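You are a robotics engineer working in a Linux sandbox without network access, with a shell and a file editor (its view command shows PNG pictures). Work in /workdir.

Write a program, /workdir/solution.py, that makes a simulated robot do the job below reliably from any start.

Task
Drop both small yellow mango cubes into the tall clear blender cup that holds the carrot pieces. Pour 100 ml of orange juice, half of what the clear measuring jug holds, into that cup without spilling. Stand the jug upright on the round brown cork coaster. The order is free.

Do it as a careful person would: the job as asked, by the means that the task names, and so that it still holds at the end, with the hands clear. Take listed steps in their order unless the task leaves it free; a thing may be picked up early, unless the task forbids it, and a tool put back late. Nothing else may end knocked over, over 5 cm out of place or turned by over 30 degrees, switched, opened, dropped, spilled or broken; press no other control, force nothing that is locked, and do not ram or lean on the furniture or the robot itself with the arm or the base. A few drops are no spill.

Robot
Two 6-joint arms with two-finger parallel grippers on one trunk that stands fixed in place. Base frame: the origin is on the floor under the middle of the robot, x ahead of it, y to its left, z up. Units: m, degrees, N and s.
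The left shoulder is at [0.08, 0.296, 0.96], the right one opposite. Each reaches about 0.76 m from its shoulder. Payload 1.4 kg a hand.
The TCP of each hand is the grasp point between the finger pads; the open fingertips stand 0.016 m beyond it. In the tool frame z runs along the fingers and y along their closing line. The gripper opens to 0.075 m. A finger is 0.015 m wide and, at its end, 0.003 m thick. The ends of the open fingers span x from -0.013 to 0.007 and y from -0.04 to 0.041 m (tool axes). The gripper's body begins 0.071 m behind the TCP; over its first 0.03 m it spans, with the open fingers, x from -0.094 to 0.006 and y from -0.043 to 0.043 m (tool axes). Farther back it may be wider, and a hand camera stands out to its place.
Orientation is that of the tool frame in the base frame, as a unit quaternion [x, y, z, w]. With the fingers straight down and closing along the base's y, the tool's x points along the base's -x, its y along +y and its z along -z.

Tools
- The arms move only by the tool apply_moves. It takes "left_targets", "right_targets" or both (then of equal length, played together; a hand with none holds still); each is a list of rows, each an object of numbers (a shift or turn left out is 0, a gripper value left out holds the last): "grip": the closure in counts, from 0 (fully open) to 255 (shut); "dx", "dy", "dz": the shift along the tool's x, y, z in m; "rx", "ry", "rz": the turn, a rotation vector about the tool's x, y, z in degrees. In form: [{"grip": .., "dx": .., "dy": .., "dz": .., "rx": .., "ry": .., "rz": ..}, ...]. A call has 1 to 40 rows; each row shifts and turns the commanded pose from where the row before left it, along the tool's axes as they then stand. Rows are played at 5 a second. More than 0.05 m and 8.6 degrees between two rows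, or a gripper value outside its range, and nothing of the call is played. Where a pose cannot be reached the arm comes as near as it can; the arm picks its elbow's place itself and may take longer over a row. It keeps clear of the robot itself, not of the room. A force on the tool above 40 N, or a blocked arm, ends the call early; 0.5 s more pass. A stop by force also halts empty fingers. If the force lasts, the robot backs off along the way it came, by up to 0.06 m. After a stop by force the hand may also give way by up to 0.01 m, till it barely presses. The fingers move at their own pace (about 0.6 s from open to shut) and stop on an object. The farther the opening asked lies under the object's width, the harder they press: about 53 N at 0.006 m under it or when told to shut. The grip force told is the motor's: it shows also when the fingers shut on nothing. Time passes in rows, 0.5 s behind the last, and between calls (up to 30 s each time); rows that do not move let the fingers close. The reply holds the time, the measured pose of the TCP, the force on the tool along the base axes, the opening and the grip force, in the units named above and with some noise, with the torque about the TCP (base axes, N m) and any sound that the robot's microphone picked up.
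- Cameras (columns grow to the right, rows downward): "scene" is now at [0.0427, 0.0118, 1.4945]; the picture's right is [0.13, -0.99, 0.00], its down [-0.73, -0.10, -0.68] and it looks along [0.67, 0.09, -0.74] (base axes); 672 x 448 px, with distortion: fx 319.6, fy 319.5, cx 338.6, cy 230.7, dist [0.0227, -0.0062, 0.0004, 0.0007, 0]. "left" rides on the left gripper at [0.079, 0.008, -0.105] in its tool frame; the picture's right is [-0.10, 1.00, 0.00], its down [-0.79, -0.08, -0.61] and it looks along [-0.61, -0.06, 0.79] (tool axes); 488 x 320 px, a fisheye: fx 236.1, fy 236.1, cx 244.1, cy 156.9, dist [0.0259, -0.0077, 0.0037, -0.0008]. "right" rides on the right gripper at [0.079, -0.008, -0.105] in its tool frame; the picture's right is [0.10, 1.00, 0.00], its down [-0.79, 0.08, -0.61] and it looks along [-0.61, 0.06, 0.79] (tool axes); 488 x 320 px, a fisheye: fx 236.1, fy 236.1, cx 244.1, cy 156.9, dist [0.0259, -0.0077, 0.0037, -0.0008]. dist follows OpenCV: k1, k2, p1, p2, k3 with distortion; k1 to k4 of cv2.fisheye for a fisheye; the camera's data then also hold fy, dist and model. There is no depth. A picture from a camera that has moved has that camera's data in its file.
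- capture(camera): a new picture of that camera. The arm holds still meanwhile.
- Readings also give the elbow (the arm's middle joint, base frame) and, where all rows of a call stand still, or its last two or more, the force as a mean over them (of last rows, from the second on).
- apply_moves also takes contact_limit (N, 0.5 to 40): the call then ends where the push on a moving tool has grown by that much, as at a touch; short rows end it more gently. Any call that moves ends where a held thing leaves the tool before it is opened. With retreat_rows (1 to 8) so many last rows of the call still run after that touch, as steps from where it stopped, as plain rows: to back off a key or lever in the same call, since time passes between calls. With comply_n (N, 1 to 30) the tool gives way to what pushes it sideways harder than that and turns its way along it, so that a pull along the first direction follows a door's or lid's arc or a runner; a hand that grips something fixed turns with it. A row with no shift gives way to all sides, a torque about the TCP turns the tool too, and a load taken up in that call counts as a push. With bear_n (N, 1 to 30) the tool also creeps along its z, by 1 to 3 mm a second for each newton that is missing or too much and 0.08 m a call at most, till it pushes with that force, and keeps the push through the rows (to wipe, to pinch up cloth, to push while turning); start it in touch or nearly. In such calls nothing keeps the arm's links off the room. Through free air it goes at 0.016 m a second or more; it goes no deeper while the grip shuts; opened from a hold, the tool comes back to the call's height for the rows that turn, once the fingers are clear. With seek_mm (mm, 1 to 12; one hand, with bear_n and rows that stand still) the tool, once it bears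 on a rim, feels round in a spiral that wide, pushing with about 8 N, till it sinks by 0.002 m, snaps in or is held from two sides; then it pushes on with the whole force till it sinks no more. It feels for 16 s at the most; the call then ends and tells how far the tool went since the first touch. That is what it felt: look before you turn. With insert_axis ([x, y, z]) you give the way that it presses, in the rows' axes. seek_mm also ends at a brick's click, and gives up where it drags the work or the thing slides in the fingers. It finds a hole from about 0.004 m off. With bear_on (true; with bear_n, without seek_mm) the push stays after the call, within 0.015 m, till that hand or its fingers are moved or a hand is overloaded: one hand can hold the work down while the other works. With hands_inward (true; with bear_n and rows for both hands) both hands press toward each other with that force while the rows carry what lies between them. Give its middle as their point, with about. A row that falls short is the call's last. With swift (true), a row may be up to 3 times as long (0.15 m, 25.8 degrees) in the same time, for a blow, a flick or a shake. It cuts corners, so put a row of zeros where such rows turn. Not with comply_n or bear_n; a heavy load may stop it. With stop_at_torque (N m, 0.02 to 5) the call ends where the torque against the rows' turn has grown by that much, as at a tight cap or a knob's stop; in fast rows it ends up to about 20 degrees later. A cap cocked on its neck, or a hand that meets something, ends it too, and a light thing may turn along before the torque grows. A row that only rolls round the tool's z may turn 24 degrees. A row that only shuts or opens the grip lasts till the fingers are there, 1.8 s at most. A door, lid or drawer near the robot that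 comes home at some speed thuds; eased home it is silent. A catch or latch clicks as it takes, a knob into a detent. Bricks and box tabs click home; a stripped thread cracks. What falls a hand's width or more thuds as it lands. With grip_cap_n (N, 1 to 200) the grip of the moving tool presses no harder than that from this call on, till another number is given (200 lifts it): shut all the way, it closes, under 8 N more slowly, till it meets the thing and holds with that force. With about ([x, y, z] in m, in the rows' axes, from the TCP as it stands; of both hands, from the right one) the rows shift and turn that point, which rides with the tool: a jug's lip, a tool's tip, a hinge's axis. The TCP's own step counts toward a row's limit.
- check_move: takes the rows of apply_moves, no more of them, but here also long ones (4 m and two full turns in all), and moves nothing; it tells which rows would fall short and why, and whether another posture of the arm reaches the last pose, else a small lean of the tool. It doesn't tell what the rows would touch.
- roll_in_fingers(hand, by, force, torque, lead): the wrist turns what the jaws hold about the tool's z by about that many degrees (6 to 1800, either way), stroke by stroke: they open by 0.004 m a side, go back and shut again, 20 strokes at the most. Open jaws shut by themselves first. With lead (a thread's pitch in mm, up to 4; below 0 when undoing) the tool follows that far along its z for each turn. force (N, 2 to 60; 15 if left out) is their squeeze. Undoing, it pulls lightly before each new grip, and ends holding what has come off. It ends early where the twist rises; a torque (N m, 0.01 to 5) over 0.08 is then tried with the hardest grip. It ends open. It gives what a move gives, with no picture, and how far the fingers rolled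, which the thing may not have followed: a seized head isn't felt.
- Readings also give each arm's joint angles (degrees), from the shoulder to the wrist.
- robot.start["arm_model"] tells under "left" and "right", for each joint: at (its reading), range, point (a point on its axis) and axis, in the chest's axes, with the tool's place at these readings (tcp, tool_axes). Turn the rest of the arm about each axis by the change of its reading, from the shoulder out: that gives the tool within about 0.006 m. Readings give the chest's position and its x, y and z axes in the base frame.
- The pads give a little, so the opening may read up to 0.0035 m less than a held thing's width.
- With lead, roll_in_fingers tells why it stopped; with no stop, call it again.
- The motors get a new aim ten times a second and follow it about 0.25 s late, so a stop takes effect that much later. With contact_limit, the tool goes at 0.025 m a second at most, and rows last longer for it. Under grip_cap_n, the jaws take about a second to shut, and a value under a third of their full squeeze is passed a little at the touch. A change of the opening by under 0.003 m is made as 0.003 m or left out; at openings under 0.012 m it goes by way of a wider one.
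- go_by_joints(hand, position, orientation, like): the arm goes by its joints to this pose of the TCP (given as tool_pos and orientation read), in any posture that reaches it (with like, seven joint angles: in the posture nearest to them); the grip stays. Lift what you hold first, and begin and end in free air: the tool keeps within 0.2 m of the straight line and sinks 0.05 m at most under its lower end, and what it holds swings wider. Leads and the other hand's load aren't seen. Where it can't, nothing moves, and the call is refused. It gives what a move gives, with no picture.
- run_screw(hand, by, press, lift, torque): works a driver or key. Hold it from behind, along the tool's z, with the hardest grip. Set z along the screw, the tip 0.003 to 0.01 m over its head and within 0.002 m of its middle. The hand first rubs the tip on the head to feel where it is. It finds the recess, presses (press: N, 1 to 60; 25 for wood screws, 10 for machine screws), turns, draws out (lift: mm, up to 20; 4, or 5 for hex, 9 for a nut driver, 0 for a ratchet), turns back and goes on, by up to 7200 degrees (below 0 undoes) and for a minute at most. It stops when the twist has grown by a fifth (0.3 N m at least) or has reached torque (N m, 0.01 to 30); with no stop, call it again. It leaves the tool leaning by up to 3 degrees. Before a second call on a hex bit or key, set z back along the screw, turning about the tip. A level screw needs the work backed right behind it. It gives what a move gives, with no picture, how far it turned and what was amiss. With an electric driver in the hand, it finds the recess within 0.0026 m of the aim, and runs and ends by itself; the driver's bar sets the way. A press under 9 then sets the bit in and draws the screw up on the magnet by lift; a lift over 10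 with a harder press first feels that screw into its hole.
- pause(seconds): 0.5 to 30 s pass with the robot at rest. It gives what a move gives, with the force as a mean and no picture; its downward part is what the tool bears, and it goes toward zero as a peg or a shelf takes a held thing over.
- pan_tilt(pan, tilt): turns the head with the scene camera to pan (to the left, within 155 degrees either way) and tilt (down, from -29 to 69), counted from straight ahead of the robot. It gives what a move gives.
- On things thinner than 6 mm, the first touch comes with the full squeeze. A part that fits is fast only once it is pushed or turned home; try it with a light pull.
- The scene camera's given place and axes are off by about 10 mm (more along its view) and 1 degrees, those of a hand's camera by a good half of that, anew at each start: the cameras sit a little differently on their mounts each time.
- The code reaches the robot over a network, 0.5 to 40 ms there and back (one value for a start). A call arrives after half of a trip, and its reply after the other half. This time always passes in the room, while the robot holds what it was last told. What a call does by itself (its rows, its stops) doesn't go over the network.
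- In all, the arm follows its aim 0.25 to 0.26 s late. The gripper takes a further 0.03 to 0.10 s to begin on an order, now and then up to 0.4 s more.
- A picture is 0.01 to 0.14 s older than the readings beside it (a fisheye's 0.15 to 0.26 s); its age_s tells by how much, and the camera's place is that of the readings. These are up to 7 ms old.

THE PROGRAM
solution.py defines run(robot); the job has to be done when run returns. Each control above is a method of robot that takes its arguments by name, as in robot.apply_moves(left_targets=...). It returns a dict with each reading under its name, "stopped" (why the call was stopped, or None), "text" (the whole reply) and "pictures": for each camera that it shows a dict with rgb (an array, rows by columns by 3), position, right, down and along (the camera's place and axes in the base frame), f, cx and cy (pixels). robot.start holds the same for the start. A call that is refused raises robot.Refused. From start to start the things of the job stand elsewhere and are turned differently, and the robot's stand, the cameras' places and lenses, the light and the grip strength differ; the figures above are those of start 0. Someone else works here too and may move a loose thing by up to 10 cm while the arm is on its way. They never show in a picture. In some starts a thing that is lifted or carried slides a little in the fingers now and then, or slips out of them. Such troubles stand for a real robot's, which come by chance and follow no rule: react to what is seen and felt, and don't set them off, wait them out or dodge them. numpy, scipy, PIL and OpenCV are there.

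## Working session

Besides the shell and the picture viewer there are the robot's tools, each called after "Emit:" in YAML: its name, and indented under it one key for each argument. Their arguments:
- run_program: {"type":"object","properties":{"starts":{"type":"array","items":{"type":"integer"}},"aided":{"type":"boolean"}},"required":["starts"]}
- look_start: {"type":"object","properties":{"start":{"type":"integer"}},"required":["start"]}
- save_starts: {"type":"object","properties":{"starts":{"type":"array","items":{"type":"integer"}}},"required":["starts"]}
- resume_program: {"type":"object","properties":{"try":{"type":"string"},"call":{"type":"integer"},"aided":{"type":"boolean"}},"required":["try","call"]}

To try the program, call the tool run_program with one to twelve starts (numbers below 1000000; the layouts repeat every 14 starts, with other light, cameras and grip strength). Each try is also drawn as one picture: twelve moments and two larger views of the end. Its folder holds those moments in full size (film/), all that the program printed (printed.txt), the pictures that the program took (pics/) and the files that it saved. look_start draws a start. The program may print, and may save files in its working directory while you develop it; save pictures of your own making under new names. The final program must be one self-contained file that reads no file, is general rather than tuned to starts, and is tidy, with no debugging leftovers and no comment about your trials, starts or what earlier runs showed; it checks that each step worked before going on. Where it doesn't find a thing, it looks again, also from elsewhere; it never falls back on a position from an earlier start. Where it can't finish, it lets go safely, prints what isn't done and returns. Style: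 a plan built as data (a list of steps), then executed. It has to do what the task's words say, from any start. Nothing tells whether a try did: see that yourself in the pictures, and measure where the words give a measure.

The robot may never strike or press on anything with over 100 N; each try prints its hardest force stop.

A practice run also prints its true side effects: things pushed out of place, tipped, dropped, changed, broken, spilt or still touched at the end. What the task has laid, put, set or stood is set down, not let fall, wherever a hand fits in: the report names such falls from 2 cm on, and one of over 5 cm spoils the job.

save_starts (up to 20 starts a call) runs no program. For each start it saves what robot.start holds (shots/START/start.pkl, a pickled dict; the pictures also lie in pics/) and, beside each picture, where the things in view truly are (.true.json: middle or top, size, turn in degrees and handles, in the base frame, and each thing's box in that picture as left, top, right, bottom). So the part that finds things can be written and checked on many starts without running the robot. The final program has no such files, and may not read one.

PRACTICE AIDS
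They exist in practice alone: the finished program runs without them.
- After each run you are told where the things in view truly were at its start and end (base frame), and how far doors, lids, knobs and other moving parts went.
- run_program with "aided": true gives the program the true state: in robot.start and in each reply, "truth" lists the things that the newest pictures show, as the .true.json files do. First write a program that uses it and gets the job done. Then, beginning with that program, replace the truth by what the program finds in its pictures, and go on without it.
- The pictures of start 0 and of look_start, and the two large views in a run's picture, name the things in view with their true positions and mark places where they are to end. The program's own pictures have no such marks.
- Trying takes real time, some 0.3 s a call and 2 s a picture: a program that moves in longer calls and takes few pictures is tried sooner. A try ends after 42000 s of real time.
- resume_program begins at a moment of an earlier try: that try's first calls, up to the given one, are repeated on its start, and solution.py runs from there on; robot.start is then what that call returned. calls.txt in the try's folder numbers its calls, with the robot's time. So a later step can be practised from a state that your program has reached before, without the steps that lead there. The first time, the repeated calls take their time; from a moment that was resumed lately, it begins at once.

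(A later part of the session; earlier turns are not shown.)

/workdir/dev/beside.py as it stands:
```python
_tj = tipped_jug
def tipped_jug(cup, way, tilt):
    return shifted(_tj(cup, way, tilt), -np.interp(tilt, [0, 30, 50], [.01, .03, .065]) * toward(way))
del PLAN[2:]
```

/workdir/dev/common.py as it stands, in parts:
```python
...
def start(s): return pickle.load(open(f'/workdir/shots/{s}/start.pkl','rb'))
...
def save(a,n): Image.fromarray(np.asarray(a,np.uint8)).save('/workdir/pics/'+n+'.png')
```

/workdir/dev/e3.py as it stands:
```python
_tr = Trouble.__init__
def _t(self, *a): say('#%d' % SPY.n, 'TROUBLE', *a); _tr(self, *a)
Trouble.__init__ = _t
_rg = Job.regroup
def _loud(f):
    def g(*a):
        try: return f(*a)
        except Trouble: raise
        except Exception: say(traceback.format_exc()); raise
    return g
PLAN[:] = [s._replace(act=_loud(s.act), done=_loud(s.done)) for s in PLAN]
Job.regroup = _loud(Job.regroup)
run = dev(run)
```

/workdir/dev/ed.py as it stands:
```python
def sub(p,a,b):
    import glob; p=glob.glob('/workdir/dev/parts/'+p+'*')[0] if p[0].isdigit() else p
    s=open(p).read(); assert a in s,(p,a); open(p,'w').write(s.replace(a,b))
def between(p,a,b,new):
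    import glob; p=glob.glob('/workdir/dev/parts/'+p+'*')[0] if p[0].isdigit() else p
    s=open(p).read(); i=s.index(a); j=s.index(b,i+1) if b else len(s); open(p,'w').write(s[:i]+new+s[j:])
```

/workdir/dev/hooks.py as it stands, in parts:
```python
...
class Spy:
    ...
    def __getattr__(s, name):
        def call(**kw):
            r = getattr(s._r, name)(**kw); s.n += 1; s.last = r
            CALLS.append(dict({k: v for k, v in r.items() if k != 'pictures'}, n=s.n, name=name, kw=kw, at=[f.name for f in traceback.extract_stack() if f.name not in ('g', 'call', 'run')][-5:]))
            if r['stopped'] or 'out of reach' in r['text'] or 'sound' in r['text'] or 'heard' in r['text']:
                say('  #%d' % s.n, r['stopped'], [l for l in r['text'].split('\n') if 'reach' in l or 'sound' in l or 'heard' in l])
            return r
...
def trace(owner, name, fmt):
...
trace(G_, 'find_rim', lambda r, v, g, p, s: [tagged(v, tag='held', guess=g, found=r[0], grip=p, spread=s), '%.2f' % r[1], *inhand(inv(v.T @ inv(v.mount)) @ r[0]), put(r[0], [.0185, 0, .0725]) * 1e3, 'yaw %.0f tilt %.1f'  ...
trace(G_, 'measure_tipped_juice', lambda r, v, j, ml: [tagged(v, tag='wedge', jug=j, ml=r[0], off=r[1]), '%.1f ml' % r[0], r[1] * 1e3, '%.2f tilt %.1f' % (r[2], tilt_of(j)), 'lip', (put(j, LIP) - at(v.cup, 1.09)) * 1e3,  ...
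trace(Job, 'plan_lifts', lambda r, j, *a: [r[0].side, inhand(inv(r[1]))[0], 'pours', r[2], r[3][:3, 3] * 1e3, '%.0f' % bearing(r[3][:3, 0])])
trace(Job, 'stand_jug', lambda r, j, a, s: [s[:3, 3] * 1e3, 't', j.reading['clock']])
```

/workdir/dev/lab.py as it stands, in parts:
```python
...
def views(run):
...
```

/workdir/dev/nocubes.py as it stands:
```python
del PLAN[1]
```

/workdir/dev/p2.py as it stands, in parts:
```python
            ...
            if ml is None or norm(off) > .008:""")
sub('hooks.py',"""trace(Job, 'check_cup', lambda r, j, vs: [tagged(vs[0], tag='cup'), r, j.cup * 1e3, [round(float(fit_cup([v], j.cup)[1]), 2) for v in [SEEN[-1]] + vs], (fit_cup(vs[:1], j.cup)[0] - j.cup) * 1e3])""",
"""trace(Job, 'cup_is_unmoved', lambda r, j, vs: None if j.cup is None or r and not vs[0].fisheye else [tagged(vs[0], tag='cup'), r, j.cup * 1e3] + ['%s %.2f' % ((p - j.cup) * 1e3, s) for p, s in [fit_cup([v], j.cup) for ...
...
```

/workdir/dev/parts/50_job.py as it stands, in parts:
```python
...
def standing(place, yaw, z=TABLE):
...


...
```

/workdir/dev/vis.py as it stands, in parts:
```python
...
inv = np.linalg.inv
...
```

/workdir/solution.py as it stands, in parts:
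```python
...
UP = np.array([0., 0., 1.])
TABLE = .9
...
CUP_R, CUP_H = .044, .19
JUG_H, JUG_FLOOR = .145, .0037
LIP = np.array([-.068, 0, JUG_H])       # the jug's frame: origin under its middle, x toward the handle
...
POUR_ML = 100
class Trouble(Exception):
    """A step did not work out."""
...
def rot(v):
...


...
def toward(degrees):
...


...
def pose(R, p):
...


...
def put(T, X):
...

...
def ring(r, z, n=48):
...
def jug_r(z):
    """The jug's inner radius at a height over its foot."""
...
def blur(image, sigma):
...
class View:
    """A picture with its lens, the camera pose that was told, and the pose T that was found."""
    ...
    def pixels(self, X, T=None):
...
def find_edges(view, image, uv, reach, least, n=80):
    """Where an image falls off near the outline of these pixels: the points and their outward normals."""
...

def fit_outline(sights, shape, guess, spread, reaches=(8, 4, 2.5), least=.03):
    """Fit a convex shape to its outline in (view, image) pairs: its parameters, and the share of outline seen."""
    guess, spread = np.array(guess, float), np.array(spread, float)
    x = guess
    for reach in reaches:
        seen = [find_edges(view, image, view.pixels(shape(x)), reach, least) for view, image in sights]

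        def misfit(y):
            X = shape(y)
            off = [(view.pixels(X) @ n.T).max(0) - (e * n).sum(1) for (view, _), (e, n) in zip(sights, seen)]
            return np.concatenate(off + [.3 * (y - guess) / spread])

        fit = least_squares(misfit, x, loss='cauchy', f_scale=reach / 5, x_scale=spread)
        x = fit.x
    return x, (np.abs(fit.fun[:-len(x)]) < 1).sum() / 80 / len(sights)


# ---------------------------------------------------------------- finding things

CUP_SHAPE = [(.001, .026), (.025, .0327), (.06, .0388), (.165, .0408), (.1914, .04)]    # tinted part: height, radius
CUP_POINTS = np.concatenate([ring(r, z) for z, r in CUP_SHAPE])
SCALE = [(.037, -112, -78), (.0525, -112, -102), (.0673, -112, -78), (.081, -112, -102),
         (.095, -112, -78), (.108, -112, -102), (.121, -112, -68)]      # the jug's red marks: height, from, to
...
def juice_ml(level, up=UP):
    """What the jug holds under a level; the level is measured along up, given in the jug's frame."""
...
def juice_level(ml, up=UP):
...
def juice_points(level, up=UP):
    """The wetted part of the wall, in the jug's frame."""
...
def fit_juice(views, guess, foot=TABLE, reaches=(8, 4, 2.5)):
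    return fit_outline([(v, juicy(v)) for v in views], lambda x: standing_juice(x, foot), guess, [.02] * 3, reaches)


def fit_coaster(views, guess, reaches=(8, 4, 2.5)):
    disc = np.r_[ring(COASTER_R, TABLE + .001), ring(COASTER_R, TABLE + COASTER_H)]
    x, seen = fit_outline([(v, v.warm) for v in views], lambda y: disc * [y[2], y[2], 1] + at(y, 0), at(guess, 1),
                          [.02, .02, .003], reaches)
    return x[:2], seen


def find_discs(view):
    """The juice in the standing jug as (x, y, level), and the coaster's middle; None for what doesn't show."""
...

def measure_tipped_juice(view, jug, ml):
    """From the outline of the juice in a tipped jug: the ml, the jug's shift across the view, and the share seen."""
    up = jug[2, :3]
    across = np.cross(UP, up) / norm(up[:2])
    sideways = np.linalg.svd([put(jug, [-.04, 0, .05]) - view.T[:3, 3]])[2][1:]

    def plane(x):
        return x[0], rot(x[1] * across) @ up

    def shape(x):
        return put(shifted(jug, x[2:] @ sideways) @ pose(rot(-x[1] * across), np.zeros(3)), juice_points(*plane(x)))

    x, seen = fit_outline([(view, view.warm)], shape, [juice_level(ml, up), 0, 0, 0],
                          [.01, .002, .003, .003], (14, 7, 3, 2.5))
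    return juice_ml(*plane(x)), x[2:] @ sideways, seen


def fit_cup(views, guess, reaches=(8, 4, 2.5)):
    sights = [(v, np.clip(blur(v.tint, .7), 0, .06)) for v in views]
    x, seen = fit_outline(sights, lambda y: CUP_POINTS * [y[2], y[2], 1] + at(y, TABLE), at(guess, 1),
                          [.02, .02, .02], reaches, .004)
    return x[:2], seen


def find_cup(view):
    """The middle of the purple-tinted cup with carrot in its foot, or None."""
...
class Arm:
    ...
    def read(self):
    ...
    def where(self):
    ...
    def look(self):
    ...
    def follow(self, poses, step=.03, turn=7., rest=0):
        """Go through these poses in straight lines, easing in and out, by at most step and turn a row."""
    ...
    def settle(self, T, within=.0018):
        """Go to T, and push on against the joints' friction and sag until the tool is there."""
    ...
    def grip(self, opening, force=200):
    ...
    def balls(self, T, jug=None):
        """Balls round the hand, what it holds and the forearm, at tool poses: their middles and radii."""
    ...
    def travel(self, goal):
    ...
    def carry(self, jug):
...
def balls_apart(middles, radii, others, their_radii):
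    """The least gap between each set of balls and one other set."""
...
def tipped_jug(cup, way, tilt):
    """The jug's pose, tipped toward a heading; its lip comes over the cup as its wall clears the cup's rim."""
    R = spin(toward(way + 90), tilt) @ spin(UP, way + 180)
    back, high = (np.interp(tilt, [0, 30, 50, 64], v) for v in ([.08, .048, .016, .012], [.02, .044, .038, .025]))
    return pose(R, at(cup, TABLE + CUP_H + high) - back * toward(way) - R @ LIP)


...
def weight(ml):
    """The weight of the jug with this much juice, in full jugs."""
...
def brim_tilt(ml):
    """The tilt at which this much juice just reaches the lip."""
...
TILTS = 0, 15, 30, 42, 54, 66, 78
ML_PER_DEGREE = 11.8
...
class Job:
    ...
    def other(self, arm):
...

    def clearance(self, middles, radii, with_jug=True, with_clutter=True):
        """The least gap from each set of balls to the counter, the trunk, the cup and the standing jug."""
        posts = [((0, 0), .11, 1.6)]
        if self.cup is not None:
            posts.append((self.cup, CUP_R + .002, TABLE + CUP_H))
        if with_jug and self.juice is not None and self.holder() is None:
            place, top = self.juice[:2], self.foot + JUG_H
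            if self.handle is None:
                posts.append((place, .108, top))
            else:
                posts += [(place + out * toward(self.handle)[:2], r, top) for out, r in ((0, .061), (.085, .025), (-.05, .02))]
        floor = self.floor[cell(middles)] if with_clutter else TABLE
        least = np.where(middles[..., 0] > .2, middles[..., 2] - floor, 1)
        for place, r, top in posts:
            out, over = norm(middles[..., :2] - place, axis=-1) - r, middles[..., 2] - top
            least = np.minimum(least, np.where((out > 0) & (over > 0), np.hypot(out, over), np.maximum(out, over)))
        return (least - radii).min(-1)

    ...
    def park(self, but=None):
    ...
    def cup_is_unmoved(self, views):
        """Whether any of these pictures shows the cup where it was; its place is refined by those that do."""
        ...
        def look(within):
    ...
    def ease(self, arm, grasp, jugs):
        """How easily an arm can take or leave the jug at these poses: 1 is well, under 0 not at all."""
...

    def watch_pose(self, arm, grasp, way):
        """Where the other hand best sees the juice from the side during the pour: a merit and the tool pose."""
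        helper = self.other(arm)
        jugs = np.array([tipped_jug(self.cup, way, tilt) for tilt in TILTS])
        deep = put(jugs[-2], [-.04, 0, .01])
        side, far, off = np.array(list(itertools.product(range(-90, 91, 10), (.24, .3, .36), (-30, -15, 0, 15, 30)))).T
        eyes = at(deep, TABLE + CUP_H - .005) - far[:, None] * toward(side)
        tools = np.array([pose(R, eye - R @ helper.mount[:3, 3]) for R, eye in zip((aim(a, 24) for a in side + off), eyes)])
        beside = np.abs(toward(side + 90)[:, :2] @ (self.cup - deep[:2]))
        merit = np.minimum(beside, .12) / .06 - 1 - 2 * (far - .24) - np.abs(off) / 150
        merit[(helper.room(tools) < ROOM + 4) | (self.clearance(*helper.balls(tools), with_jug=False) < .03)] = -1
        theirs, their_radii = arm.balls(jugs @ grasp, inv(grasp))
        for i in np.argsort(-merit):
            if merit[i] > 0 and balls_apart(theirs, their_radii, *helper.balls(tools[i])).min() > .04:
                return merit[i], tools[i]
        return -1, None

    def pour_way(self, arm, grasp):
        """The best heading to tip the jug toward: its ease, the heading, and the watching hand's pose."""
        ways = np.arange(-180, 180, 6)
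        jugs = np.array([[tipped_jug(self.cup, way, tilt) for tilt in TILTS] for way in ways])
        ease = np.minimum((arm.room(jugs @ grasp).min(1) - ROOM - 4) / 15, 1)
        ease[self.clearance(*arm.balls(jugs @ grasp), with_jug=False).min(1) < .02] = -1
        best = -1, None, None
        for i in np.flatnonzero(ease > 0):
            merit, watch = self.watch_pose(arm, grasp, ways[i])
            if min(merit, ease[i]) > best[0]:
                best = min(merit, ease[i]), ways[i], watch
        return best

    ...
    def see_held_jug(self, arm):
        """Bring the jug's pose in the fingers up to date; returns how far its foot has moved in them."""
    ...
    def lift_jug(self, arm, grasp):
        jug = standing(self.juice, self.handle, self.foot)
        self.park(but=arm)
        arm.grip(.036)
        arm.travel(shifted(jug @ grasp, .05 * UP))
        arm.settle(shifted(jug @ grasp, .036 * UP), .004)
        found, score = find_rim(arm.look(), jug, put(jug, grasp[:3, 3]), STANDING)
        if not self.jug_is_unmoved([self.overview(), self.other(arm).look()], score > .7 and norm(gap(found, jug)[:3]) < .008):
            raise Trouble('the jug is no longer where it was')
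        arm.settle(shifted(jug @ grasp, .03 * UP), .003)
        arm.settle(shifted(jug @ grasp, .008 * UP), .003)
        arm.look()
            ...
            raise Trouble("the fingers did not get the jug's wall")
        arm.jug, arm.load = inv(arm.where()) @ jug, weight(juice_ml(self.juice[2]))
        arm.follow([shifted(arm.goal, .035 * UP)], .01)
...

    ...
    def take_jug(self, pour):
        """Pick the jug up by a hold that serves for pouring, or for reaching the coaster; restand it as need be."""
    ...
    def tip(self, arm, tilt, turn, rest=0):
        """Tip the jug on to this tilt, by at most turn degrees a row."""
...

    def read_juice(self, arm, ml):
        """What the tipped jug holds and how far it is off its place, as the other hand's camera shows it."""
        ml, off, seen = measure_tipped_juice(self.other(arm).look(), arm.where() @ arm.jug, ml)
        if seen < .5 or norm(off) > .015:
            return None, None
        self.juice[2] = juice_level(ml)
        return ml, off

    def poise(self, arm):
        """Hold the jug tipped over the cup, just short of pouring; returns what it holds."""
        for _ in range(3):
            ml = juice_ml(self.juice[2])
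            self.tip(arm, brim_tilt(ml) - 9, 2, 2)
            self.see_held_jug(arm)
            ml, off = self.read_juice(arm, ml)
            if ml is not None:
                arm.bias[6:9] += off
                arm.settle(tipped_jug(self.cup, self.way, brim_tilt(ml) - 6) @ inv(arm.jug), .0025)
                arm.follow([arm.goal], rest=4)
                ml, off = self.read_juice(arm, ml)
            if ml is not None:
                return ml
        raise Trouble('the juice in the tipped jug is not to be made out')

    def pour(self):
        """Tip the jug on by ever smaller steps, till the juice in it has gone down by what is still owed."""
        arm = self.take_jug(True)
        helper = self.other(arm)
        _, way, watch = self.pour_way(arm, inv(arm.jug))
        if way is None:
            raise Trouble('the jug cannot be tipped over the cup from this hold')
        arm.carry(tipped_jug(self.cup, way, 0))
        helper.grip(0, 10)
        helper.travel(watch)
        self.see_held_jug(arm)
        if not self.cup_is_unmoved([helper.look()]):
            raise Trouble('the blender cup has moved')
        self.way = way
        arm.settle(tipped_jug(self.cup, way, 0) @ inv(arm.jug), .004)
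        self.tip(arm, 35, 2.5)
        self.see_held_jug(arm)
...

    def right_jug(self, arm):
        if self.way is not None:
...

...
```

View /workdir/pics/z.png

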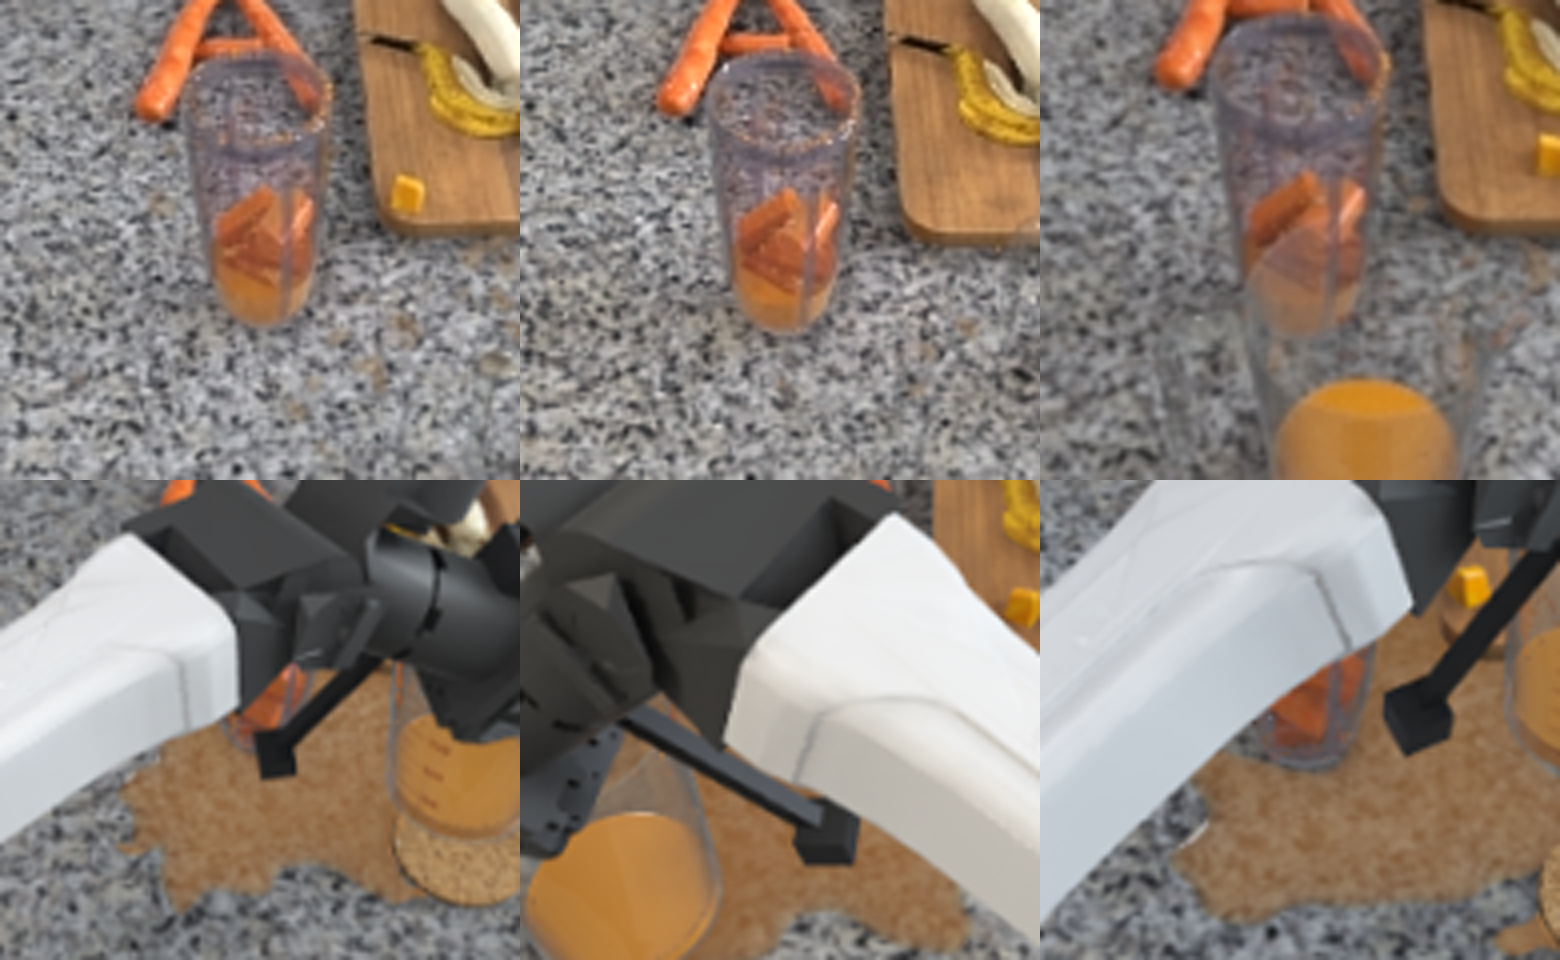

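```bash
cd /workdir/dev; cat > p3.py <<'E'
from ed import *
between('20','def fit_outline',None,'''def fit_outline(sights, shape, guess, spread, reaches=(8, 4, 2.5), least=.03):
    """Fit a convex shape to its outline in (view, image) pairs: its parameters, and the share of outline seen."""
    guess, spread = np.array(guess, float), np.array(spread, float)

    def pixels_off(y):
        X = shape(y)
        return np.concatenate([(view.pixels(X) @ n.T).max(0) - (e * n).sum(1) for view, e, n in edges])

    def misfit(y):
        off = 5 * pixels_off(y) / reach
        return np.r_[np.sign(off) * np.sqrt(np.log1p(off ** 2)) * reach / 5, .7 * (y - guess) / spread]

    x = guess
    for reach in reaches:
        edges = [(view, *find_edges(view, image, view.pixels(shape(x)), reach, least)) for view, image in sights]
        x = least_squares(misfit, x, x_scale=spread).x
    return x, (np.abs(pixels_off(x)) < 1).sum() / 80 / len(sights)


''')
between('30','def measure_tipped_juice','def fit_cup','''def measure_juice(view, jug, ml):
    """From the outline of the juice in a held jug: the ml, how far the jug is off its place, and the share seen."""
    middle = put(jug, .05 * UP)

    def moved(x):
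        R = rot(x[4:])
        return pose(R @ jug[:3, :3], middle + x[1:4] + R @ (jug[:3, 3] - middle))

    def shape(x):
        return put(moved(x), juice_points(x[0], moved(x)[2, :3]))

    orange = blur(view.rgb[..., 0] - view.rgb[..., 2], .6) / 150
    x, seen = fit_outline([(view, orange)], shape, [juice_level(ml, jug[2, :3])] + [0] * 6,
                          np.repeat([.02, .005, .015], [1, 3, 3]), (14, 7, 3, 2.5))
    return juice_ml(x[0], moved(x)[2, :3]), x[1:4], seen


''')
sub('30',"[.02, .02, .003], reaches)","[.04, .04, .007], reaches)")
sub('30',"guess, [.02] * 3, reaches)","guess, [.04] * 3, reaches)")
sub('30',"[.02, .02, .02], reaches, .004)","[.04] * 3, reaches, .004)")
between('30',"SCALE = [","RIM =","""SCALE = [(.037, -76), (.0525, -100), (.0673, -76), (.081, -100), (.095, -76), (.108, -100), (.121, -66)]
MARKS = np.concatenate([(jug_r(z) + .002) * toward(np.arange(-109.5, end, 1.5)) + z * UP for z, end in SCALE])
""")
sub('50',"([.08, .048, .016, .012], [.02, .044, .038, .025])","([.08, .054, .027, .022], [.02, .04, .033, .022])")
between('50',"    def read_juice","    def right_jug",'''    def read_juice(self, arm, ml):
        """Measure the juice with the other hand's camera; returns how far the jug is off its place, None if unseen."""
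        ml, off, seen = measure_juice(self.other(arm).look(), arm.where() @ arm.jug, ml)
        if seen < .5 or norm(off) > .015:
            return None
        self.juice[2], arm.load = juice_level(ml), weight(ml)
        return off

    def poise(self, arm):
        """Hold the jug tipped over the cup, just short of pouring, and measure what it holds."""
        for _ in range(3):
            self.tip(arm, brim_tilt(self.held_ml()) - 8, 2, 2)
            self.see_held_jug(arm)
            off = self.read_juice(arm, self.held_ml())
            if off is not None:
                arm.bias[6:9] += off
                arm.settle(tipped_jug(self.cup, self.way, brim_tilt(self.held_ml()) - 5) @ inv(arm.jug), .0025)
                arm.follow([arm.goal], rest=4)
                if self.read_juice(arm, self.held_ml()) is not None:
                    return
        raise Trouble('the juice in the tipped jug is not to be made out')

    def bring_jug_to_cup(self):
        arm = self.take_jug(True)
        helper = self.other(arm)
        _, way, watch = self.pour_way(arm, inv(arm.jug), -.3)
        if way is None:
            raise Trouble('the jug cannot be tipped over the cup from this hold')
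        arm.carry(tipped_jug(self.cup, way, 0))
        helper.grip(0, 10)
        helper.travel(watch)
        self.way = way
        for tilt in 0, 35:
            self.tip(arm, tilt, 2.5)
            self.see_held_jug(arm)
            if not self.cup_is_unmoved([helper.look()]):
                raise Trouble('the blender cup has moved')
            arm.settle(tipped_jug(self.cup, way, tilt) @ inv(arm.jug), .004)
        return arm

    def pour(self):
        """Tip the jug on by ever smaller steps, till the juice in it has gone down by what is still owed."""
        arm = self.bring_jug_to_cup()
        self.poise(arm)
        scale = np.clip((2 * POUR_ML - self.poured) / self.held_ml(), .94, 1.06)    # the measure is good to 6 %
        full = self.poured + scale * self.held_ml()
        for _ in range(3):
            tilt = brim_tilt(self.held_ml()) - 2
            while self.poured < POUR_ML - 1 and tilt < TILTS[-1]:
                owed = POUR_ML + 2 - self.poured
                tilt += np.clip(.5 * owed / ML_PER_DEGREE, .25, 3)
                self.tip(arm, tilt, .3, 10)
                off = self.read_juice(arm, self.held_ml() - min(.3 * owed, 20))
                self.poured = full - scale * self.held_ml()
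                if off is None or norm(off) > .008:
                    break
            self.poise(arm)
            self.poured = full - scale * self.held_ml()
            if self.poured > POUR_ML - 7:
                break
        self.right_jug(arm)
        self.park()

''')
sub('50',"""    def clearance(self, middles""","""    def held_ml(self):
        return juice_ml(self.juice[2])

    def clearance(self, middles""")
sub('50',"weight(juice_ml(self.juice[2]))","weight(self.held_ml())")
sub('50',"def watch_pose(self, arm, grasp, way):","def watch_pose(self, arm, grasp, way, least):")
sub('50',"if merit[i] > 0 and balls_apart(theirs, their_radii, *helper.balls(tools[i])).min() > .04:","if merit[i] > least and balls_apart(theirs, their_radii, *helper.balls(tools[i])).min() > .04:")
sub('50',"def pour_way(self, arm, grasp):","def pour_way(self, arm, grasp, least=0.):")
sub('50',"""        ease[self.clearance(*arm.balls(jugs @ grasp), with_jug=False).min(1) < .02] = -1
        best = -1, None, None
        for i in np.flatnonzero(ease > 0):
            merit, watch = self.watch_pose(arm, grasp, ways[i])
""","""        ease[self.clearance(*arm.balls(jugs @ grasp), with_jug=False).min(1) < .02 * (1 + least)] = -1
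        best = least, None, None
        for i in np.flatnonzero(ease > least):
            merit, watch = self.watch_pose(arm, grasp, ways[i], least)
""")
sub('hooks.py',"'measure_tipped_juice'","'measure_juice'")
sub('hooks.py',"trace(Job, 'stand_jug'","trace(Job, 'pour_way', lambda r, j, a, g, least=0: None if least == 0 else [r[0], r[1], r[2] is not None and (r[2] @ j.other(a).mount)[:3, 3] * 1e3])\ntrace(Job, 'stand_jug'")
E
python3 p3.py; cat > t6.py <<'E'
from lab import *
wall=np.concatenate([ring(jug_r(z)+.003,z,180) for z in np.linspace(0,JUG_H,146)]+[np.linspace([-.058,0,.125],LIP,20)])
rim=ring(.043,TABLE+CUP_H,180)
for t in (0,10,20,30,35,40,45,50,55,60,64,70,75):
    J=tipped_jug(np.zeros(2),0,t); print(t,'%.1f'%(1e3*norm(put(J,wall)[:,None]-rim,axis=-1).min()),end='; ')
print()
for s in range(20):
    st=start(s);v=View(st['pictures']['scene']);j,c=find_discs(v);k=find_cup(v)
    print(s,*[None if x is None else x*1e3 for x in (j,c,k)])
E
python3 t6.py; sed -i 's/\[.01, .03, .065\]/[.02, .05, .095]/' beside.py; cat parts/*.py hooks.py e3.py nocubes.py beside.py > ../solution.py; python3 -c "exec(open('../solution.py').read())"
```

```text
0 42.0; 10 38.6; 20 37.7; 30 38.4; 35 34.3; 40 30.5; 45 27.1; 50 24.3; 55 22.7; 60 21.0; 64 19.5; 70 22.3; 75 24.5; 
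0 [396.8 222.   28.9] [380.5 -19.8] [494.4  13.6]
1 [524.4 128.6  28.5] [ 407.7 -208.4] [523.4 -67.7]
2 [497.3 272.3  32.9] [ 358.3 -215.8] [529.7  12.3]
3 [423.8 130.7  31.5] [ 494.  -225.5] [520.7 -44.8]
4 [581.8 281.3  38.4] [ 447.8 -187.8] [527.6 121. ]
5 [486.8 264.7  32.8] [ 459.6 -134. ] [563.2  50.7]
6 [542.2 274.8  31.7] [422.7  76.1] [539.8  89.9]
7 None [404.  143.7] [525.7 191.9]
8 [592.7 296.   33.1] None [573.7 -27.9]
9 [543.  177.6  35.7] [ 410.9 -167.7] [534.6  11.1]
10 [455.3 284.8  30.6] [ 438.2 -230.2] [509.8  -1.2]
11 [428.3 213.5  32.4] [ 498.3 -223. ] [531.   27.2]
12 None [629.4 220.4] [582.7  52.6]
13 [525.1 216.5  30.9] [ 482.8 -188.9] [544.9   5.6]
14 [417.  206.7  34.3] [395.4 -43. ] [513.3 -10.1]
15 [531.6 149.2  31.5] [ 417.7 -189.6] [531.4 -46.6]
16 [502.8 240.6  29.6] [ 344.6 -230.4] [522.  -16.2]
17 [424.2 123.1  29.9] [ 487.7 -225.3] [516.3 -50.9]
18 None [593.1 257.5] [536.5 102. ]
19 [522.  268.2  32.6] [ 487.5 -128.3] [593.3  52.9]
```

Emit:
run_program:
  starts: [9,3,5,7,8]
  aided: true

```text
start 9: the program ran to its end; ended at 222 s after 128 calls; force stops 0; side effects: spilled 98 ml or g; jug is still touched; something was spilt; picture: runs/010_start9/film.png
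truly, at the start (base frame, m): mango piece middle [0.623, -0.106, 0.933], turned -149.0 degrees; blender cup middle [0.53, -0.001, 0.995], turned -90.0 degrees; mango piece middle [0.63, -0.307, 0.932], turned 130.0 degrees; measuring jug middle [0.554, 0.173, 0.972], turned 39.0 degrees; coaster middle [0.407, -0.174, 0.903], turned -161.0 degrees; top island utensil unit drawer middle [0.552, 0.33, 0.78], slid to 0.0 (shut 0.0, open 0.475); carrot piece middle [0.521, 0.004, 0.938], turned -39.0 degrees; carrot piece middle [0.548, 0.01, 0.964], turned 22.0 degrees; carrot piece middle [0.523, -0.007, 0.961], turned -5.0 degrees; carrot piece middle [0.523, -0.014, 0.985], turned 64.0 degrees; carrot piece middle [0.522, -0.001, 0.915], turned 5.0 degrees; carrot piece middle [0.544, 0.003, 0.914], turned 5.0 degrees; carrot piece middle [0.542, -0.016, 0.941], turned 12.0 degrees; mango middle [0.729, 0.352, 0.926], turned -21.0 degrees
truly, at the end (base frame, m): mango piece middle [0.623, -0.106, 0.933], turned -148.0 degrees; blender cup middle [0.53, -0.001, 0.995], turned -90.0 degrees; mango piece middle [0.63, -0.307, 0.932], turned 130.0 degrees; measuring jug middle [0.408, -0.143, 1.041], turned -133.0 degrees; coaster middle [0.407, -0.174, 0.903], turned -161.0 degrees; carrot piece middle [0.523, -0.014, 0.984], turned 64.0 degrees; carrot piece middle [0.523, -0.007, 0.96], turned -6.0 degrees; carrot piece middle [0.521, 0.004, 0.938], turned -38.0 degrees; carrot piece middle [0.548, 0.009, 0.964], turned 23.0 degrees; carrot piece middle [0.522, -0.001, 0.915], turned 5.0 degrees; banana peel middle [0.732, -0.166, 0.936], turned -90.0 degrees; foot end of the peeled banana middle [0.738, -0.208, 0.942], turned 104.0 degrees; lower middle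 banana chunk middle [0.774, -0.2, 0.94], turned 104.0 degrees
truly, parts that move: top island utensil unit drawer slides from 0 (shut) to 475 (open) mm: 0 at the start, 0 to 0 on the way, 0 at the end
Cubes dropped: 0. Juice poured, as seen in the jug: 95 ml.

start 3: the program ran to its end; ended at 138 s after 80 calls; force stops 0; side effects: spilled 95 ml or g; jug is still touched; something was spilt; picture: runs/010_start3/film.png
truly, at the start (base frame, m): mango piece middle [0.603, -0.217, 0.933], turned 136.0 degrees; blender cup middle [0.53, -0.051, 0.995], turned -90.0 degrees; mango piece middle [0.614, -0.34, 0.932], turned 119.0 degrees; measuring jug middle [0.428, 0.115, 0.972], turned -114.0 degrees; coaster middle [0.5, -0.231, 0.903], turned 102.0 degrees; top island utensil unit drawer middle [0.552, 0.28, 0.78], slid to 0.0 (shut 0.0, open 0.475); carrot piece middle [0.521, -0.046, 0.938], turned -39.0 degrees; carrot piece middle [0.548, -0.04, 0.964], turned 22.0 degrees; carrot piece middle [0.523, -0.057, 0.961], turned -5.0 degrees; carrot piece middle [0.523, -0.064, 0.985], turned 64.0 degrees; carrot piece middle [0.522, -0.051, 0.915], turned 5.0 degrees; mango middle [0.729, 0.302, 0.926], turned -21.0 degrees; carrot piece middle [0.544, -0.047, 0.914], turned 5.0 degrees; carrot piece middle [0.542, -0.066, 0.941], turned 12.0 degrees
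truly, at the end (base frame, m): mango piece middle [0.603, -0.217, 0.933], turned 136.0 degrees; blender cup middle [0.53, -0.051, 0.995], turned -90.0 degrees; mango piece middle [0.614, -0.34, 0.932], turned 119.0 degrees; measuring jug middle [0.393, -0.174, 1.049], turned -140.0 degrees; coaster middle [0.5, -0.231, 0.903], turned 102.0 degrees; carrot piece middle [0.521, -0.046, 0.938], turned -39.0 degrees; carrot piece middle [0.522, -0.051, 0.915], turned 5.0 degrees; banana peel middle [0.732, -0.216, 0.936], turned -90.0 degrees; foot end of the peeled banana middle [0.738, -0.258, 0.942], turned 104.0 degrees
truly, parts that move: top island utensil unit drawer slides from 0 (shut) to 475 (open) mm: 0 at the start, 0 to 0 on the way, 0 at the end
Cubes dropped: 0. Juice poured, as seen in the jug: 103 ml.

start 5: the program ran to its end; ended at 104 s after 72 calls; force stops 0; side effects: none; picture: runs/010_start5/film.png
truly, at the start (base frame, m): mango piece middle [0.641, -0.088, 0.933], turned 91.0 degrees; blender cup middle [0.58, 0.049, 0.995], turned -90.0 degrees; mango piece middle [0.643, -0.229, 0.932], turned 65.0 degrees; measuring jug middle [0.522, 0.27, 0.972], turned 25.0 degrees; coaster middle [0.476, -0.132, 0.903], turned 34.0 degrees; top island utensil unit drawer middle [0.602, 0.38, 0.78], slid to 0.0 (shut 0.0, open 0.475); right island crockery cupboard door middle [0.404, -0.319, 0.511], turned to 0.0 degrees (shut 0.0, open 108.0); second island utensil unit drawer middle [0.602, 0.38, 0.636], slid to 0.0 (shut 0.0, open 0.475); carrot piece middle [0.571, 0.054, 0.938], turned -39.0 degrees; carrot piece middle [0.572, 0.049, 0.915], turned 5.0 degrees; carrot piece middle [0.594, 0.053, 0.914],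 turned 5.0 degrees; carrot piece middle [0.573, 0.043, 0.961], turned -5.0 degrees; carrot piece middle [0.573, 0.036, 0.985], turned 64.0 degrees; carrot piece middle [0.598, 0.06, 0.964], turned 22.0 degrees; carrot piece middle [0.592, 0.034, 0.941], turned 12.0 degrees
truly, at the end (base frame, m): mango piece middle [0.641, -0.088, 0.933], turned 91.0 degrees; blender cup middle [0.58, 0.049, 0.995], turned -90.0 degrees; mango piece middle [0.643, -0.229, 0.932], turned 65.0 degrees; measuring jug middle [0.522, 0.27, 0.972], turned 25.0 degrees; coaster middle [0.476, -0.132, 0.903], turned 34.0 degrees
truly, parts that move: top island utensil unit drawer slides from 0 (shut) to 475 (open) mm: 0 at the start, 0 to 0 on the way, 0 at the end; right island crockery cupboard door turns from 0 (shut) to 108 (open) degrees: 0 at the start, 0 to 0 on the way, 0 at the end; second island utensil unit drawer slides from 0 (shut) to 475 (open) mm: 0 at the start, 0 to 0 on the way, 0 at the end
Trying to pour 100 ml of juice into the blender cup: the jug's handle is not to be made out.
Trying to pour 100 ml of juice into the blender cup: the jug's handle is not to be made out.
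Trying to pour 100 ml of juice into the blender cup: the jug's handle is not to be made out.
Trying to pour 100 ml of juice into the blender cup: the jug's handle is not to be made out.
Trying to pour 100 ml of juice into the blender cup: the jug's handle is not to be made out.
Trying to pour 100 ml of juice into the blender cup: the jug's handle is not to be made out.
Not done: pour 100 ml of juice into the blender cup.
Cubes dropped: 0. Juice poured, as seen in the jug: 0 ml.

start 7: the program ran to its end; ended at 137 s after 76 calls; force stops 0; side effects: spilled 110 ml or g; jug is still touched; something was spilt; picture: runs/010_start7/film.png
truly, at the start (base frame, m): mango piece middle [0.623, 0.08, 0.933], turned 131.0 degrees; blender cup middle [0.53, 0.199, 0.995], turned -90.0 degrees; mango piece middle [0.665, -0.081, 0.932], turned 164.0 degrees; measuring jug middle [0.574, 0.391, 0.972], turned -7.0 degrees; coaster middle [0.406, 0.144, 0.903], turned 118.0 degrees; carrot piece middle [0.523, 0.186, 0.985], turned 64.0 degrees; carrot piece middle [0.523, 0.193, 0.961], turned -5.0 degrees; carrot piece middle [0.521, 0.204, 0.938], turned -39.0 degrees; carrot piece middle [0.522, 0.199, 0.915], turned 5.0 degrees; carrot piece middle [0.548, 0.21, 0.964], turned 22.0 degrees; carrot piece middle [0.542, 0.184, 0.941], turned 12.0 degrees; carrot piece middle [0.544, 0.203, 0.914], turned 5.0 degrees; top island storage unit drawer middle [0.552, -0.57, 0.78], slid to 0.0 (shut 0.0, open 0.475); top island utensil unit drawer middle [0.552, 0.53, 0.78], slid to 0.0 (shut 0.0, open 0.475)
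truly, at the end (base frame, m): mango piece middle [0.623, 0.08, 0.933], turned 131.0 degrees; blender cup middle [0.53, 0.199, 0.995], turned -90.0 degrees; mango piece middle [0.665, -0.081, 0.932], turned 164.0 degrees; measuring jug middle [0.631, 0.032, 1.043], turned -63.0 degrees; coaster middle [0.406, 0.144, 0.903], turned 118.0 degrees; banana peel middle [0.732, 0.034, 0.936], turned -90.0 degrees; foot end of the peeled banana middle [0.738, -0.008, 0.942], turned 104.0 degrees; carrot piece middle [0.523, 0.186, 0.984], turned 64.0 degrees; lower middle banana chunk middle [0.774, 0.0, 0.94], turned 104.0 degrees; carrot piece middle [0.523, 0.193, 0.961], turned -5.0 degrees; carrot piece middle [0.548, 0.21, 0.964], turned 23.0 degrees; chopping board middle [0.78, -0.013, 0.911], turned -90.0 degrees; carrot piece middle [0.521, 0.204, 0.938], turned -39.0 degrees; carrot piece middle [0.522, 0.199, 0.915], turned 5.0 degrees; carrot middle [0.823, 0.185, 0.912], turned -160.0 degrees; vegetable peeler middle [0.807, -0.29, 0.943], turned -150.0 degrees
truly, parts that move: top island storage unit drawer slides from 0 (shut) to 475 (open) mm: 0 at the start, 0 to 0 on the way, 0 at the end; top island utensil unit drawer slides from 0 (shut) to 475 (open) mm: 0 at the start, 0 to 0 on the way, 0 at the end
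Cubes dropped: 0. Juice poured, as seen in the jug: 113 ml.

start 8: the program ran to its end; ended at 195 s after 119 calls; force stops 0; side effects: spilled 100 ml or g; jug is still touched; something was spilt; picture: runs/010_start8/film.png
truly, at the start (base frame, m): mango piece middle [0.651, -0.158, 0.933], turned -71.0 degrees; blender cup middle [0.58, -0.051, 0.995], turned -90.0 degrees; mango piece middle [0.67, -0.295, 0.932], turned -171.0 degrees; measuring jug middle [0.591, 0.287, 0.972], turned 108.0 degrees; coaster middle [0.441, -0.302, 0.903], turned -55.0 degrees; top island utensil unit drawer middle [0.602, 0.28, 0.78], slid to 0.0 (shut 0.0, open 0.475); carrot piece middle [0.572, -0.051, 0.915], turned 5.0 degrees; carrot piece middle [0.573, -0.057, 0.961], turned -5.0 degrees; carrot piece middle [0.573, -0.064, 0.985], turned 64.0 degrees; carrot piece middle [0.571, -0.046, 0.938], turned -39.0 degrees; carrot piece middle [0.592, -0.066, 0.941], turned 12.0 degrees; carrot piece middle [0.594, -0.047, 0.914], turned 5.0 degrees; second island utensil unit drawer middle [0.602, 0.28, 0.636], slid to 0.0 (shut 0.0, open 0.475); carrot piece middle [0.598, -0.04, 0.964], turned 22.0 degrees; right island crockery cupboard door middle [0.404, -0.419, 0.511], turned to 0.0 degrees (shut 0.0, open 108.0); left island crockery cupboard door middle [0.404, -0.121, 0.511], turned to 0.0 degrees (shut 0.0, open 108.0)
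truly, at the end (base frame, m): blender cup middle [0.58, -0.051, 0.995], turned -90.0 degrees; mango piece middle [0.67, -0.295, 0.932], turned -171.0 degrees; measuring jug middle [0.497, 0.12, 1.039], turned 122.0 degrees; coaster middle [0.441, -0.302, 0.903], turned -55.0 degrees; carrot piece middle [0.573, -0.064, 0.985], turned 64.0 degrees; carrot piece middle [0.598, -0.04, 0.964], turned 23.0 degrees; carrot piece middle [0.573, -0.057, 0.961], turned -5.0 degrees; carrot piece middle [0.571, -0.046, 0.938], turned -39.0 degrees; carrot piece middle [0.572, -0.051, 0.915], turned 5.0 degrees; top island utensil unit drawer middle [0.602, 0.28, 0.78], slid to 0.0 (shut 0.0, open 0.475); mango middle [0.779, 0.302, 0.926], turned -21.0 degrees
truly, parts that move: top island utensil unit drawer slides from 0 (shut) to 475 (open) mm: 0 at the start, 0 to 0 on the way, 0 at the end; second island utensil unit drawer slides from 0 (shut) to 475 (open) mm: 0 at the start, 0 to 0 on the way, 0 at the end; right island crockery cupboard door turns from 0 (shut) to 108 (open) degrees: 0 at the start, 0 to 0 on the way, 0 at the end; left island crockery cupboard door turns from 0 (shut) to 108 (open) degrees: 0 at the start, 0 to 0 on the way, 0 at the end
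Cubes dropped: 0. Juice poured, as seen in the jug: 106 ml.
```

```bash
cd /workdir; cat > dev/short.sh <<'E'
#!/bin/bash
# short view of a dev log
for r in "$@"; do echo "== $r"; grep -v "find_handle  2\|place \|find_rim\|jug_is_unmoved True\|grip [a-z]* 0.036\|survey\|fit_block" /workdir/runs/$r/out.txt | awk '/measure_juice/{printf "%s%s@%s ", (m?"":$1" ml: "), $3, gensub(/.*tilt ([0-9.]+).*/,"\\1",1); m=1; next} {if(m) print ""; m=0; print substr($0,1,140)} END{if(m) print ""}'; done
E
chmod +x dev/short.sh; which gawk awk; dev/short.sh 010_start9 010_start3 010_start7 010_start8; head -12 runs/010_start5/out.txt
```

```text
/bin/gawk
/bin/awk
== 010_start9
#19 find_handle  3 42 lead 0.13 [537.8 165.7  33. ] 219.0 ml TRUE [554. 173. 972.] 39.0 0
#19 plan_lifts left az 65.0 side 1 pours False [548. 236. 900.] -20
#32 grip left 0 40 -> 0.0082 39.6 [ 0.9 -1.2 -0.6 -0.5 -0.7  0.1]
#44 stand_jug [548. 236. 900.] t 63.3
#52 find_handle  3 -31 lead 0.75 [542.5 238.3  33.6] 223.4 ml TRUE [560. 230. 972.] -31.0 0
#52 plan_lifts left az -27.0 side -1 pours True [ 401.9 -175.2  906. ] -120
#64 grip left 0 40 -> 0.0069 47.4 [-1.4  2.7  1.3  0.4 -0.1  0.3]
#66 pour_way 1 48 [ 122.1 -229.4 1085. ]
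#72 cup_is_unmoved  True [522.2  -0.4] [0.4 2.3] 0.51
#76 cup_is_unmoved  True [526.1  -1.5] [-2.6 -1. ] 0.62
#80 ml: 207.8@53.4 201.3@57.3 200.4@63.6 189.9@66.5 165.2@69.4 128.1@72.3 109.7@73.5 101.1@73.7 101.0@62.8 108.4@66.4 102.7@69.1 111.7@69.2 110.6@69.8 103.8@70.2 106.7@71.0 102.2@71.0 92.9@71.3 99.3@64.3 105.4@66.6 
== 010_start3
#19 find_handle  3 -115 lead 0.82 [428.6 127.7  32.8] 217.4 ml TRUE [428. 115. 972.] -114.0 0
#19 plan_lifts left az -27.0 side -1 pours True [436. 124. 900.] -90
#32 grip left 0 40 -> 0.0073 42.1 [ 1.3 -0.3  1.9 -0.2 -0.8  0. ]
#34 pour_way 1 42 [ 102.2 -261.7 1085. ]
#40 cup_is_unmoved  True [524.6 -51.1] [1.4 1.8] 0.49
#47 cup_is_unmoved  True [527.3 -52. ] [-1.2 -0.9] 0.64
#54 ml: 205.0@52.2 208.0@57.5 200.5@63.0 186.2@65.9 151.4@68.9 118.2@71.0 113.8@71.4 100.5@72.1 101.5@63.3 101.2@66.3 
== 010_start7
#19 find_handle  3 -8 lead 0.43 [560.3 395.3  32.3] 213.0 ml TRUE [574. 391. 972.] -7.0 0
#19 plan_lifts left az -45.0 side -1 pours True [407.4 144.4 906. ] -70
#35 grip left 0 40 -> 0.0068 37.7 [-0.8  1.   2.3  0.6 -0.2  0.2]
#37 pour_way 0.1309 120 [ 501.2 -202.5 1085. ]
#44 cup_is_unmoved  True [528.  198.9] [-0.8 -8.9] 0.72
#48 cup_is_unmoved  True [530.8 199.2] [-0.2  0.7] 0.84
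#54 ml: 207.8@54.2 196.6@57.4 203.9@64.5 171.4@67.9 133.1@71.7 93.6@73.7 77.1@65.4 85.9@68.4 
== 010_start8
#19 find_handle  3 110 lead 0.54 [595.6 277.3  31.7] 208.6 ml TRUE [591. 287. 972.] 108.0 0
#19 plan_lifts left az -27.0 side 1 pours False [464. 152. 900.] 100
#38 grip left 0 40 -> 0.0074 44.6 [ 1.4 -2.3  2.9 -0.2 -0.8 -0.3]
#50 stand_jug [464. 152. 900.] t 71.5
#58 find_handle  3 100 lead 0.55 [462.2 149.   32. ] 210.8 ml TRUE [459. 159. 972.] 101.0 0
#58 plan_lifts right az 36.0 side 1 pours True [ 442.7 -297.7  906. ] 60
#72 grip right 0 40 -> 0.0085 39.2 [ 0.7 -0.7 -0.8  0.1 -0.6  0.3]
#74 pour_way 0.6016 -60 [ 246.1  292.1 1085. ]
#80 cup_is_unmoved  True [580.  -45.8] [-1.3  1.2] 0.42
#85 cup_is_unmoved  True [580.5 -45.6] [-2.8  2.8] 0.57
#91 ml: 202.3@53.2 201.3@57.9 197.5@63.6 179.7@66.5 137.2@69.7 117.0@71.5 103.4@72.0 96.9@72.1 89.9@64.1 95.1@67.4 
#13 survey  cup [575.8  53.4] juice [500.2 269.   33.8] coaster [ 469.7 -131.2] cubes [ 635.5 -229.2] [635.4 -86.2]
#17 find_handle  2 -49 lead 0.03 [500.2 269.4  34.9] 233.4 ml TRUE [522. 270. 972.] 25.0 0
#19 find_handle  3 -17 lead 0.01 [500.2 270.4  33.5] 222.9 ml TRUE [522. 270. 972.] 25.0 0
#21 find_handle  4 -17 lead 0.00 [500.2 270.6  33.6] 223.4 ml TRUE [522. 270. 972.] 25.0 0
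#21 TROUBLE the jug's handle is not to be made out
#23 survey  cup [576.2  53.2] juice [500.2 269.1  33.8] coaster [ 469.7 -131.2] cubes [ 635.7 -229.3] [635.6 -86.3]
#27 find_handle  2 -50 lead 0.01 [500.2 269.4  34.7] 232.3 ml TRUE [522. 270. 972.] 25.0 0
#29 find_handle  3 54 lead 0.02 [500.3 270.4  33.5] 222.9 ml TRUE [522. 270. 972.] 25.0 0
#31 find_handle  4 -47 lead 0.01 [500.2 270.5  33.6] 223.4 ml TRUE [522. 270. 972.] 25.0 0
#31 TROUBLE the jug's handle is not to be made out
#33 survey  cup [575.9  53.1] juice [500.1 269.1  33.8] coaster [ 469.6 -131.2] cubes [ 635.5 -229.2] [635.2 -86. ]
#37 find_handle  2 -62 lead 0.09 [500.1 269.6  34.3] 229.0 ml TRUE [522. 270. 972.] 25.0 0
```

```bash
cd /workdir/dev; cat > t7.py <<'E'
from lab import *
ims=[]
for run,yaw in (('010_start5',25),('010_start9',39)):
    vs=views(run); juice=[v for v in vs if v.tag=='inspect'][1].juice
    for v in [v for v in vs if 14<=v.call<=21][:4]+[v for v in vs if v.call==14]:
        if len(ims) in (4,8) and v.call==14 and v is not None and ims[-1] is not None and len(ims)==(4 if run[-1]=='5' else 8): continue
        J=standing(juice,yaw)
        uv=v.pixels(put(J,np.r_[ring(.11,0),ring(.11,.15)]));lo,hi=uv.min(0),uv.max(0);c=(lo+hi)/2;s=max(hi-lo)*.9
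        k=400/s;M=np.array([[k,0,200-k*c[0]],[0,k,200-k*c[1]]])
        im=cv2.warpAffine(np.clip(v.rgb,0,255).astype(np.uint8),M,(400,400),flags=cv2.INTER_CUBIC)
        for p in v.pixels(put(J,MARKS[::12]))@M[:,:2].T+M[:,2]: cv2.circle(im,tuple(np.round(p).astype(int).tolist()),1,(0,255,0),-1)
        ims.append(np.ascontiguousarray(im[::-1,::-1]) if v.fisheye else im); print(v.call,v.T[:3,3]*1e3)
save(np.concatenate([np.concatenate(ims[i:i+4],1) for i in range(0,8,4)]),'z')
E
python3 t7.py
```

```text
14 [  51.1   -0.4 1493.9]
17 [ 273.   203.5 1141.1]
19 [ 301.1  390.8 1138.4]
21 [ 267.1  305.2 1138.5]
14 [  40.9   -5.5 1485.5]
17 [ 298.2  135.5 1142.9]
19 [ 356.9  320.8 1141.7]
14 [  40.9   -5.5 1485.5]
```

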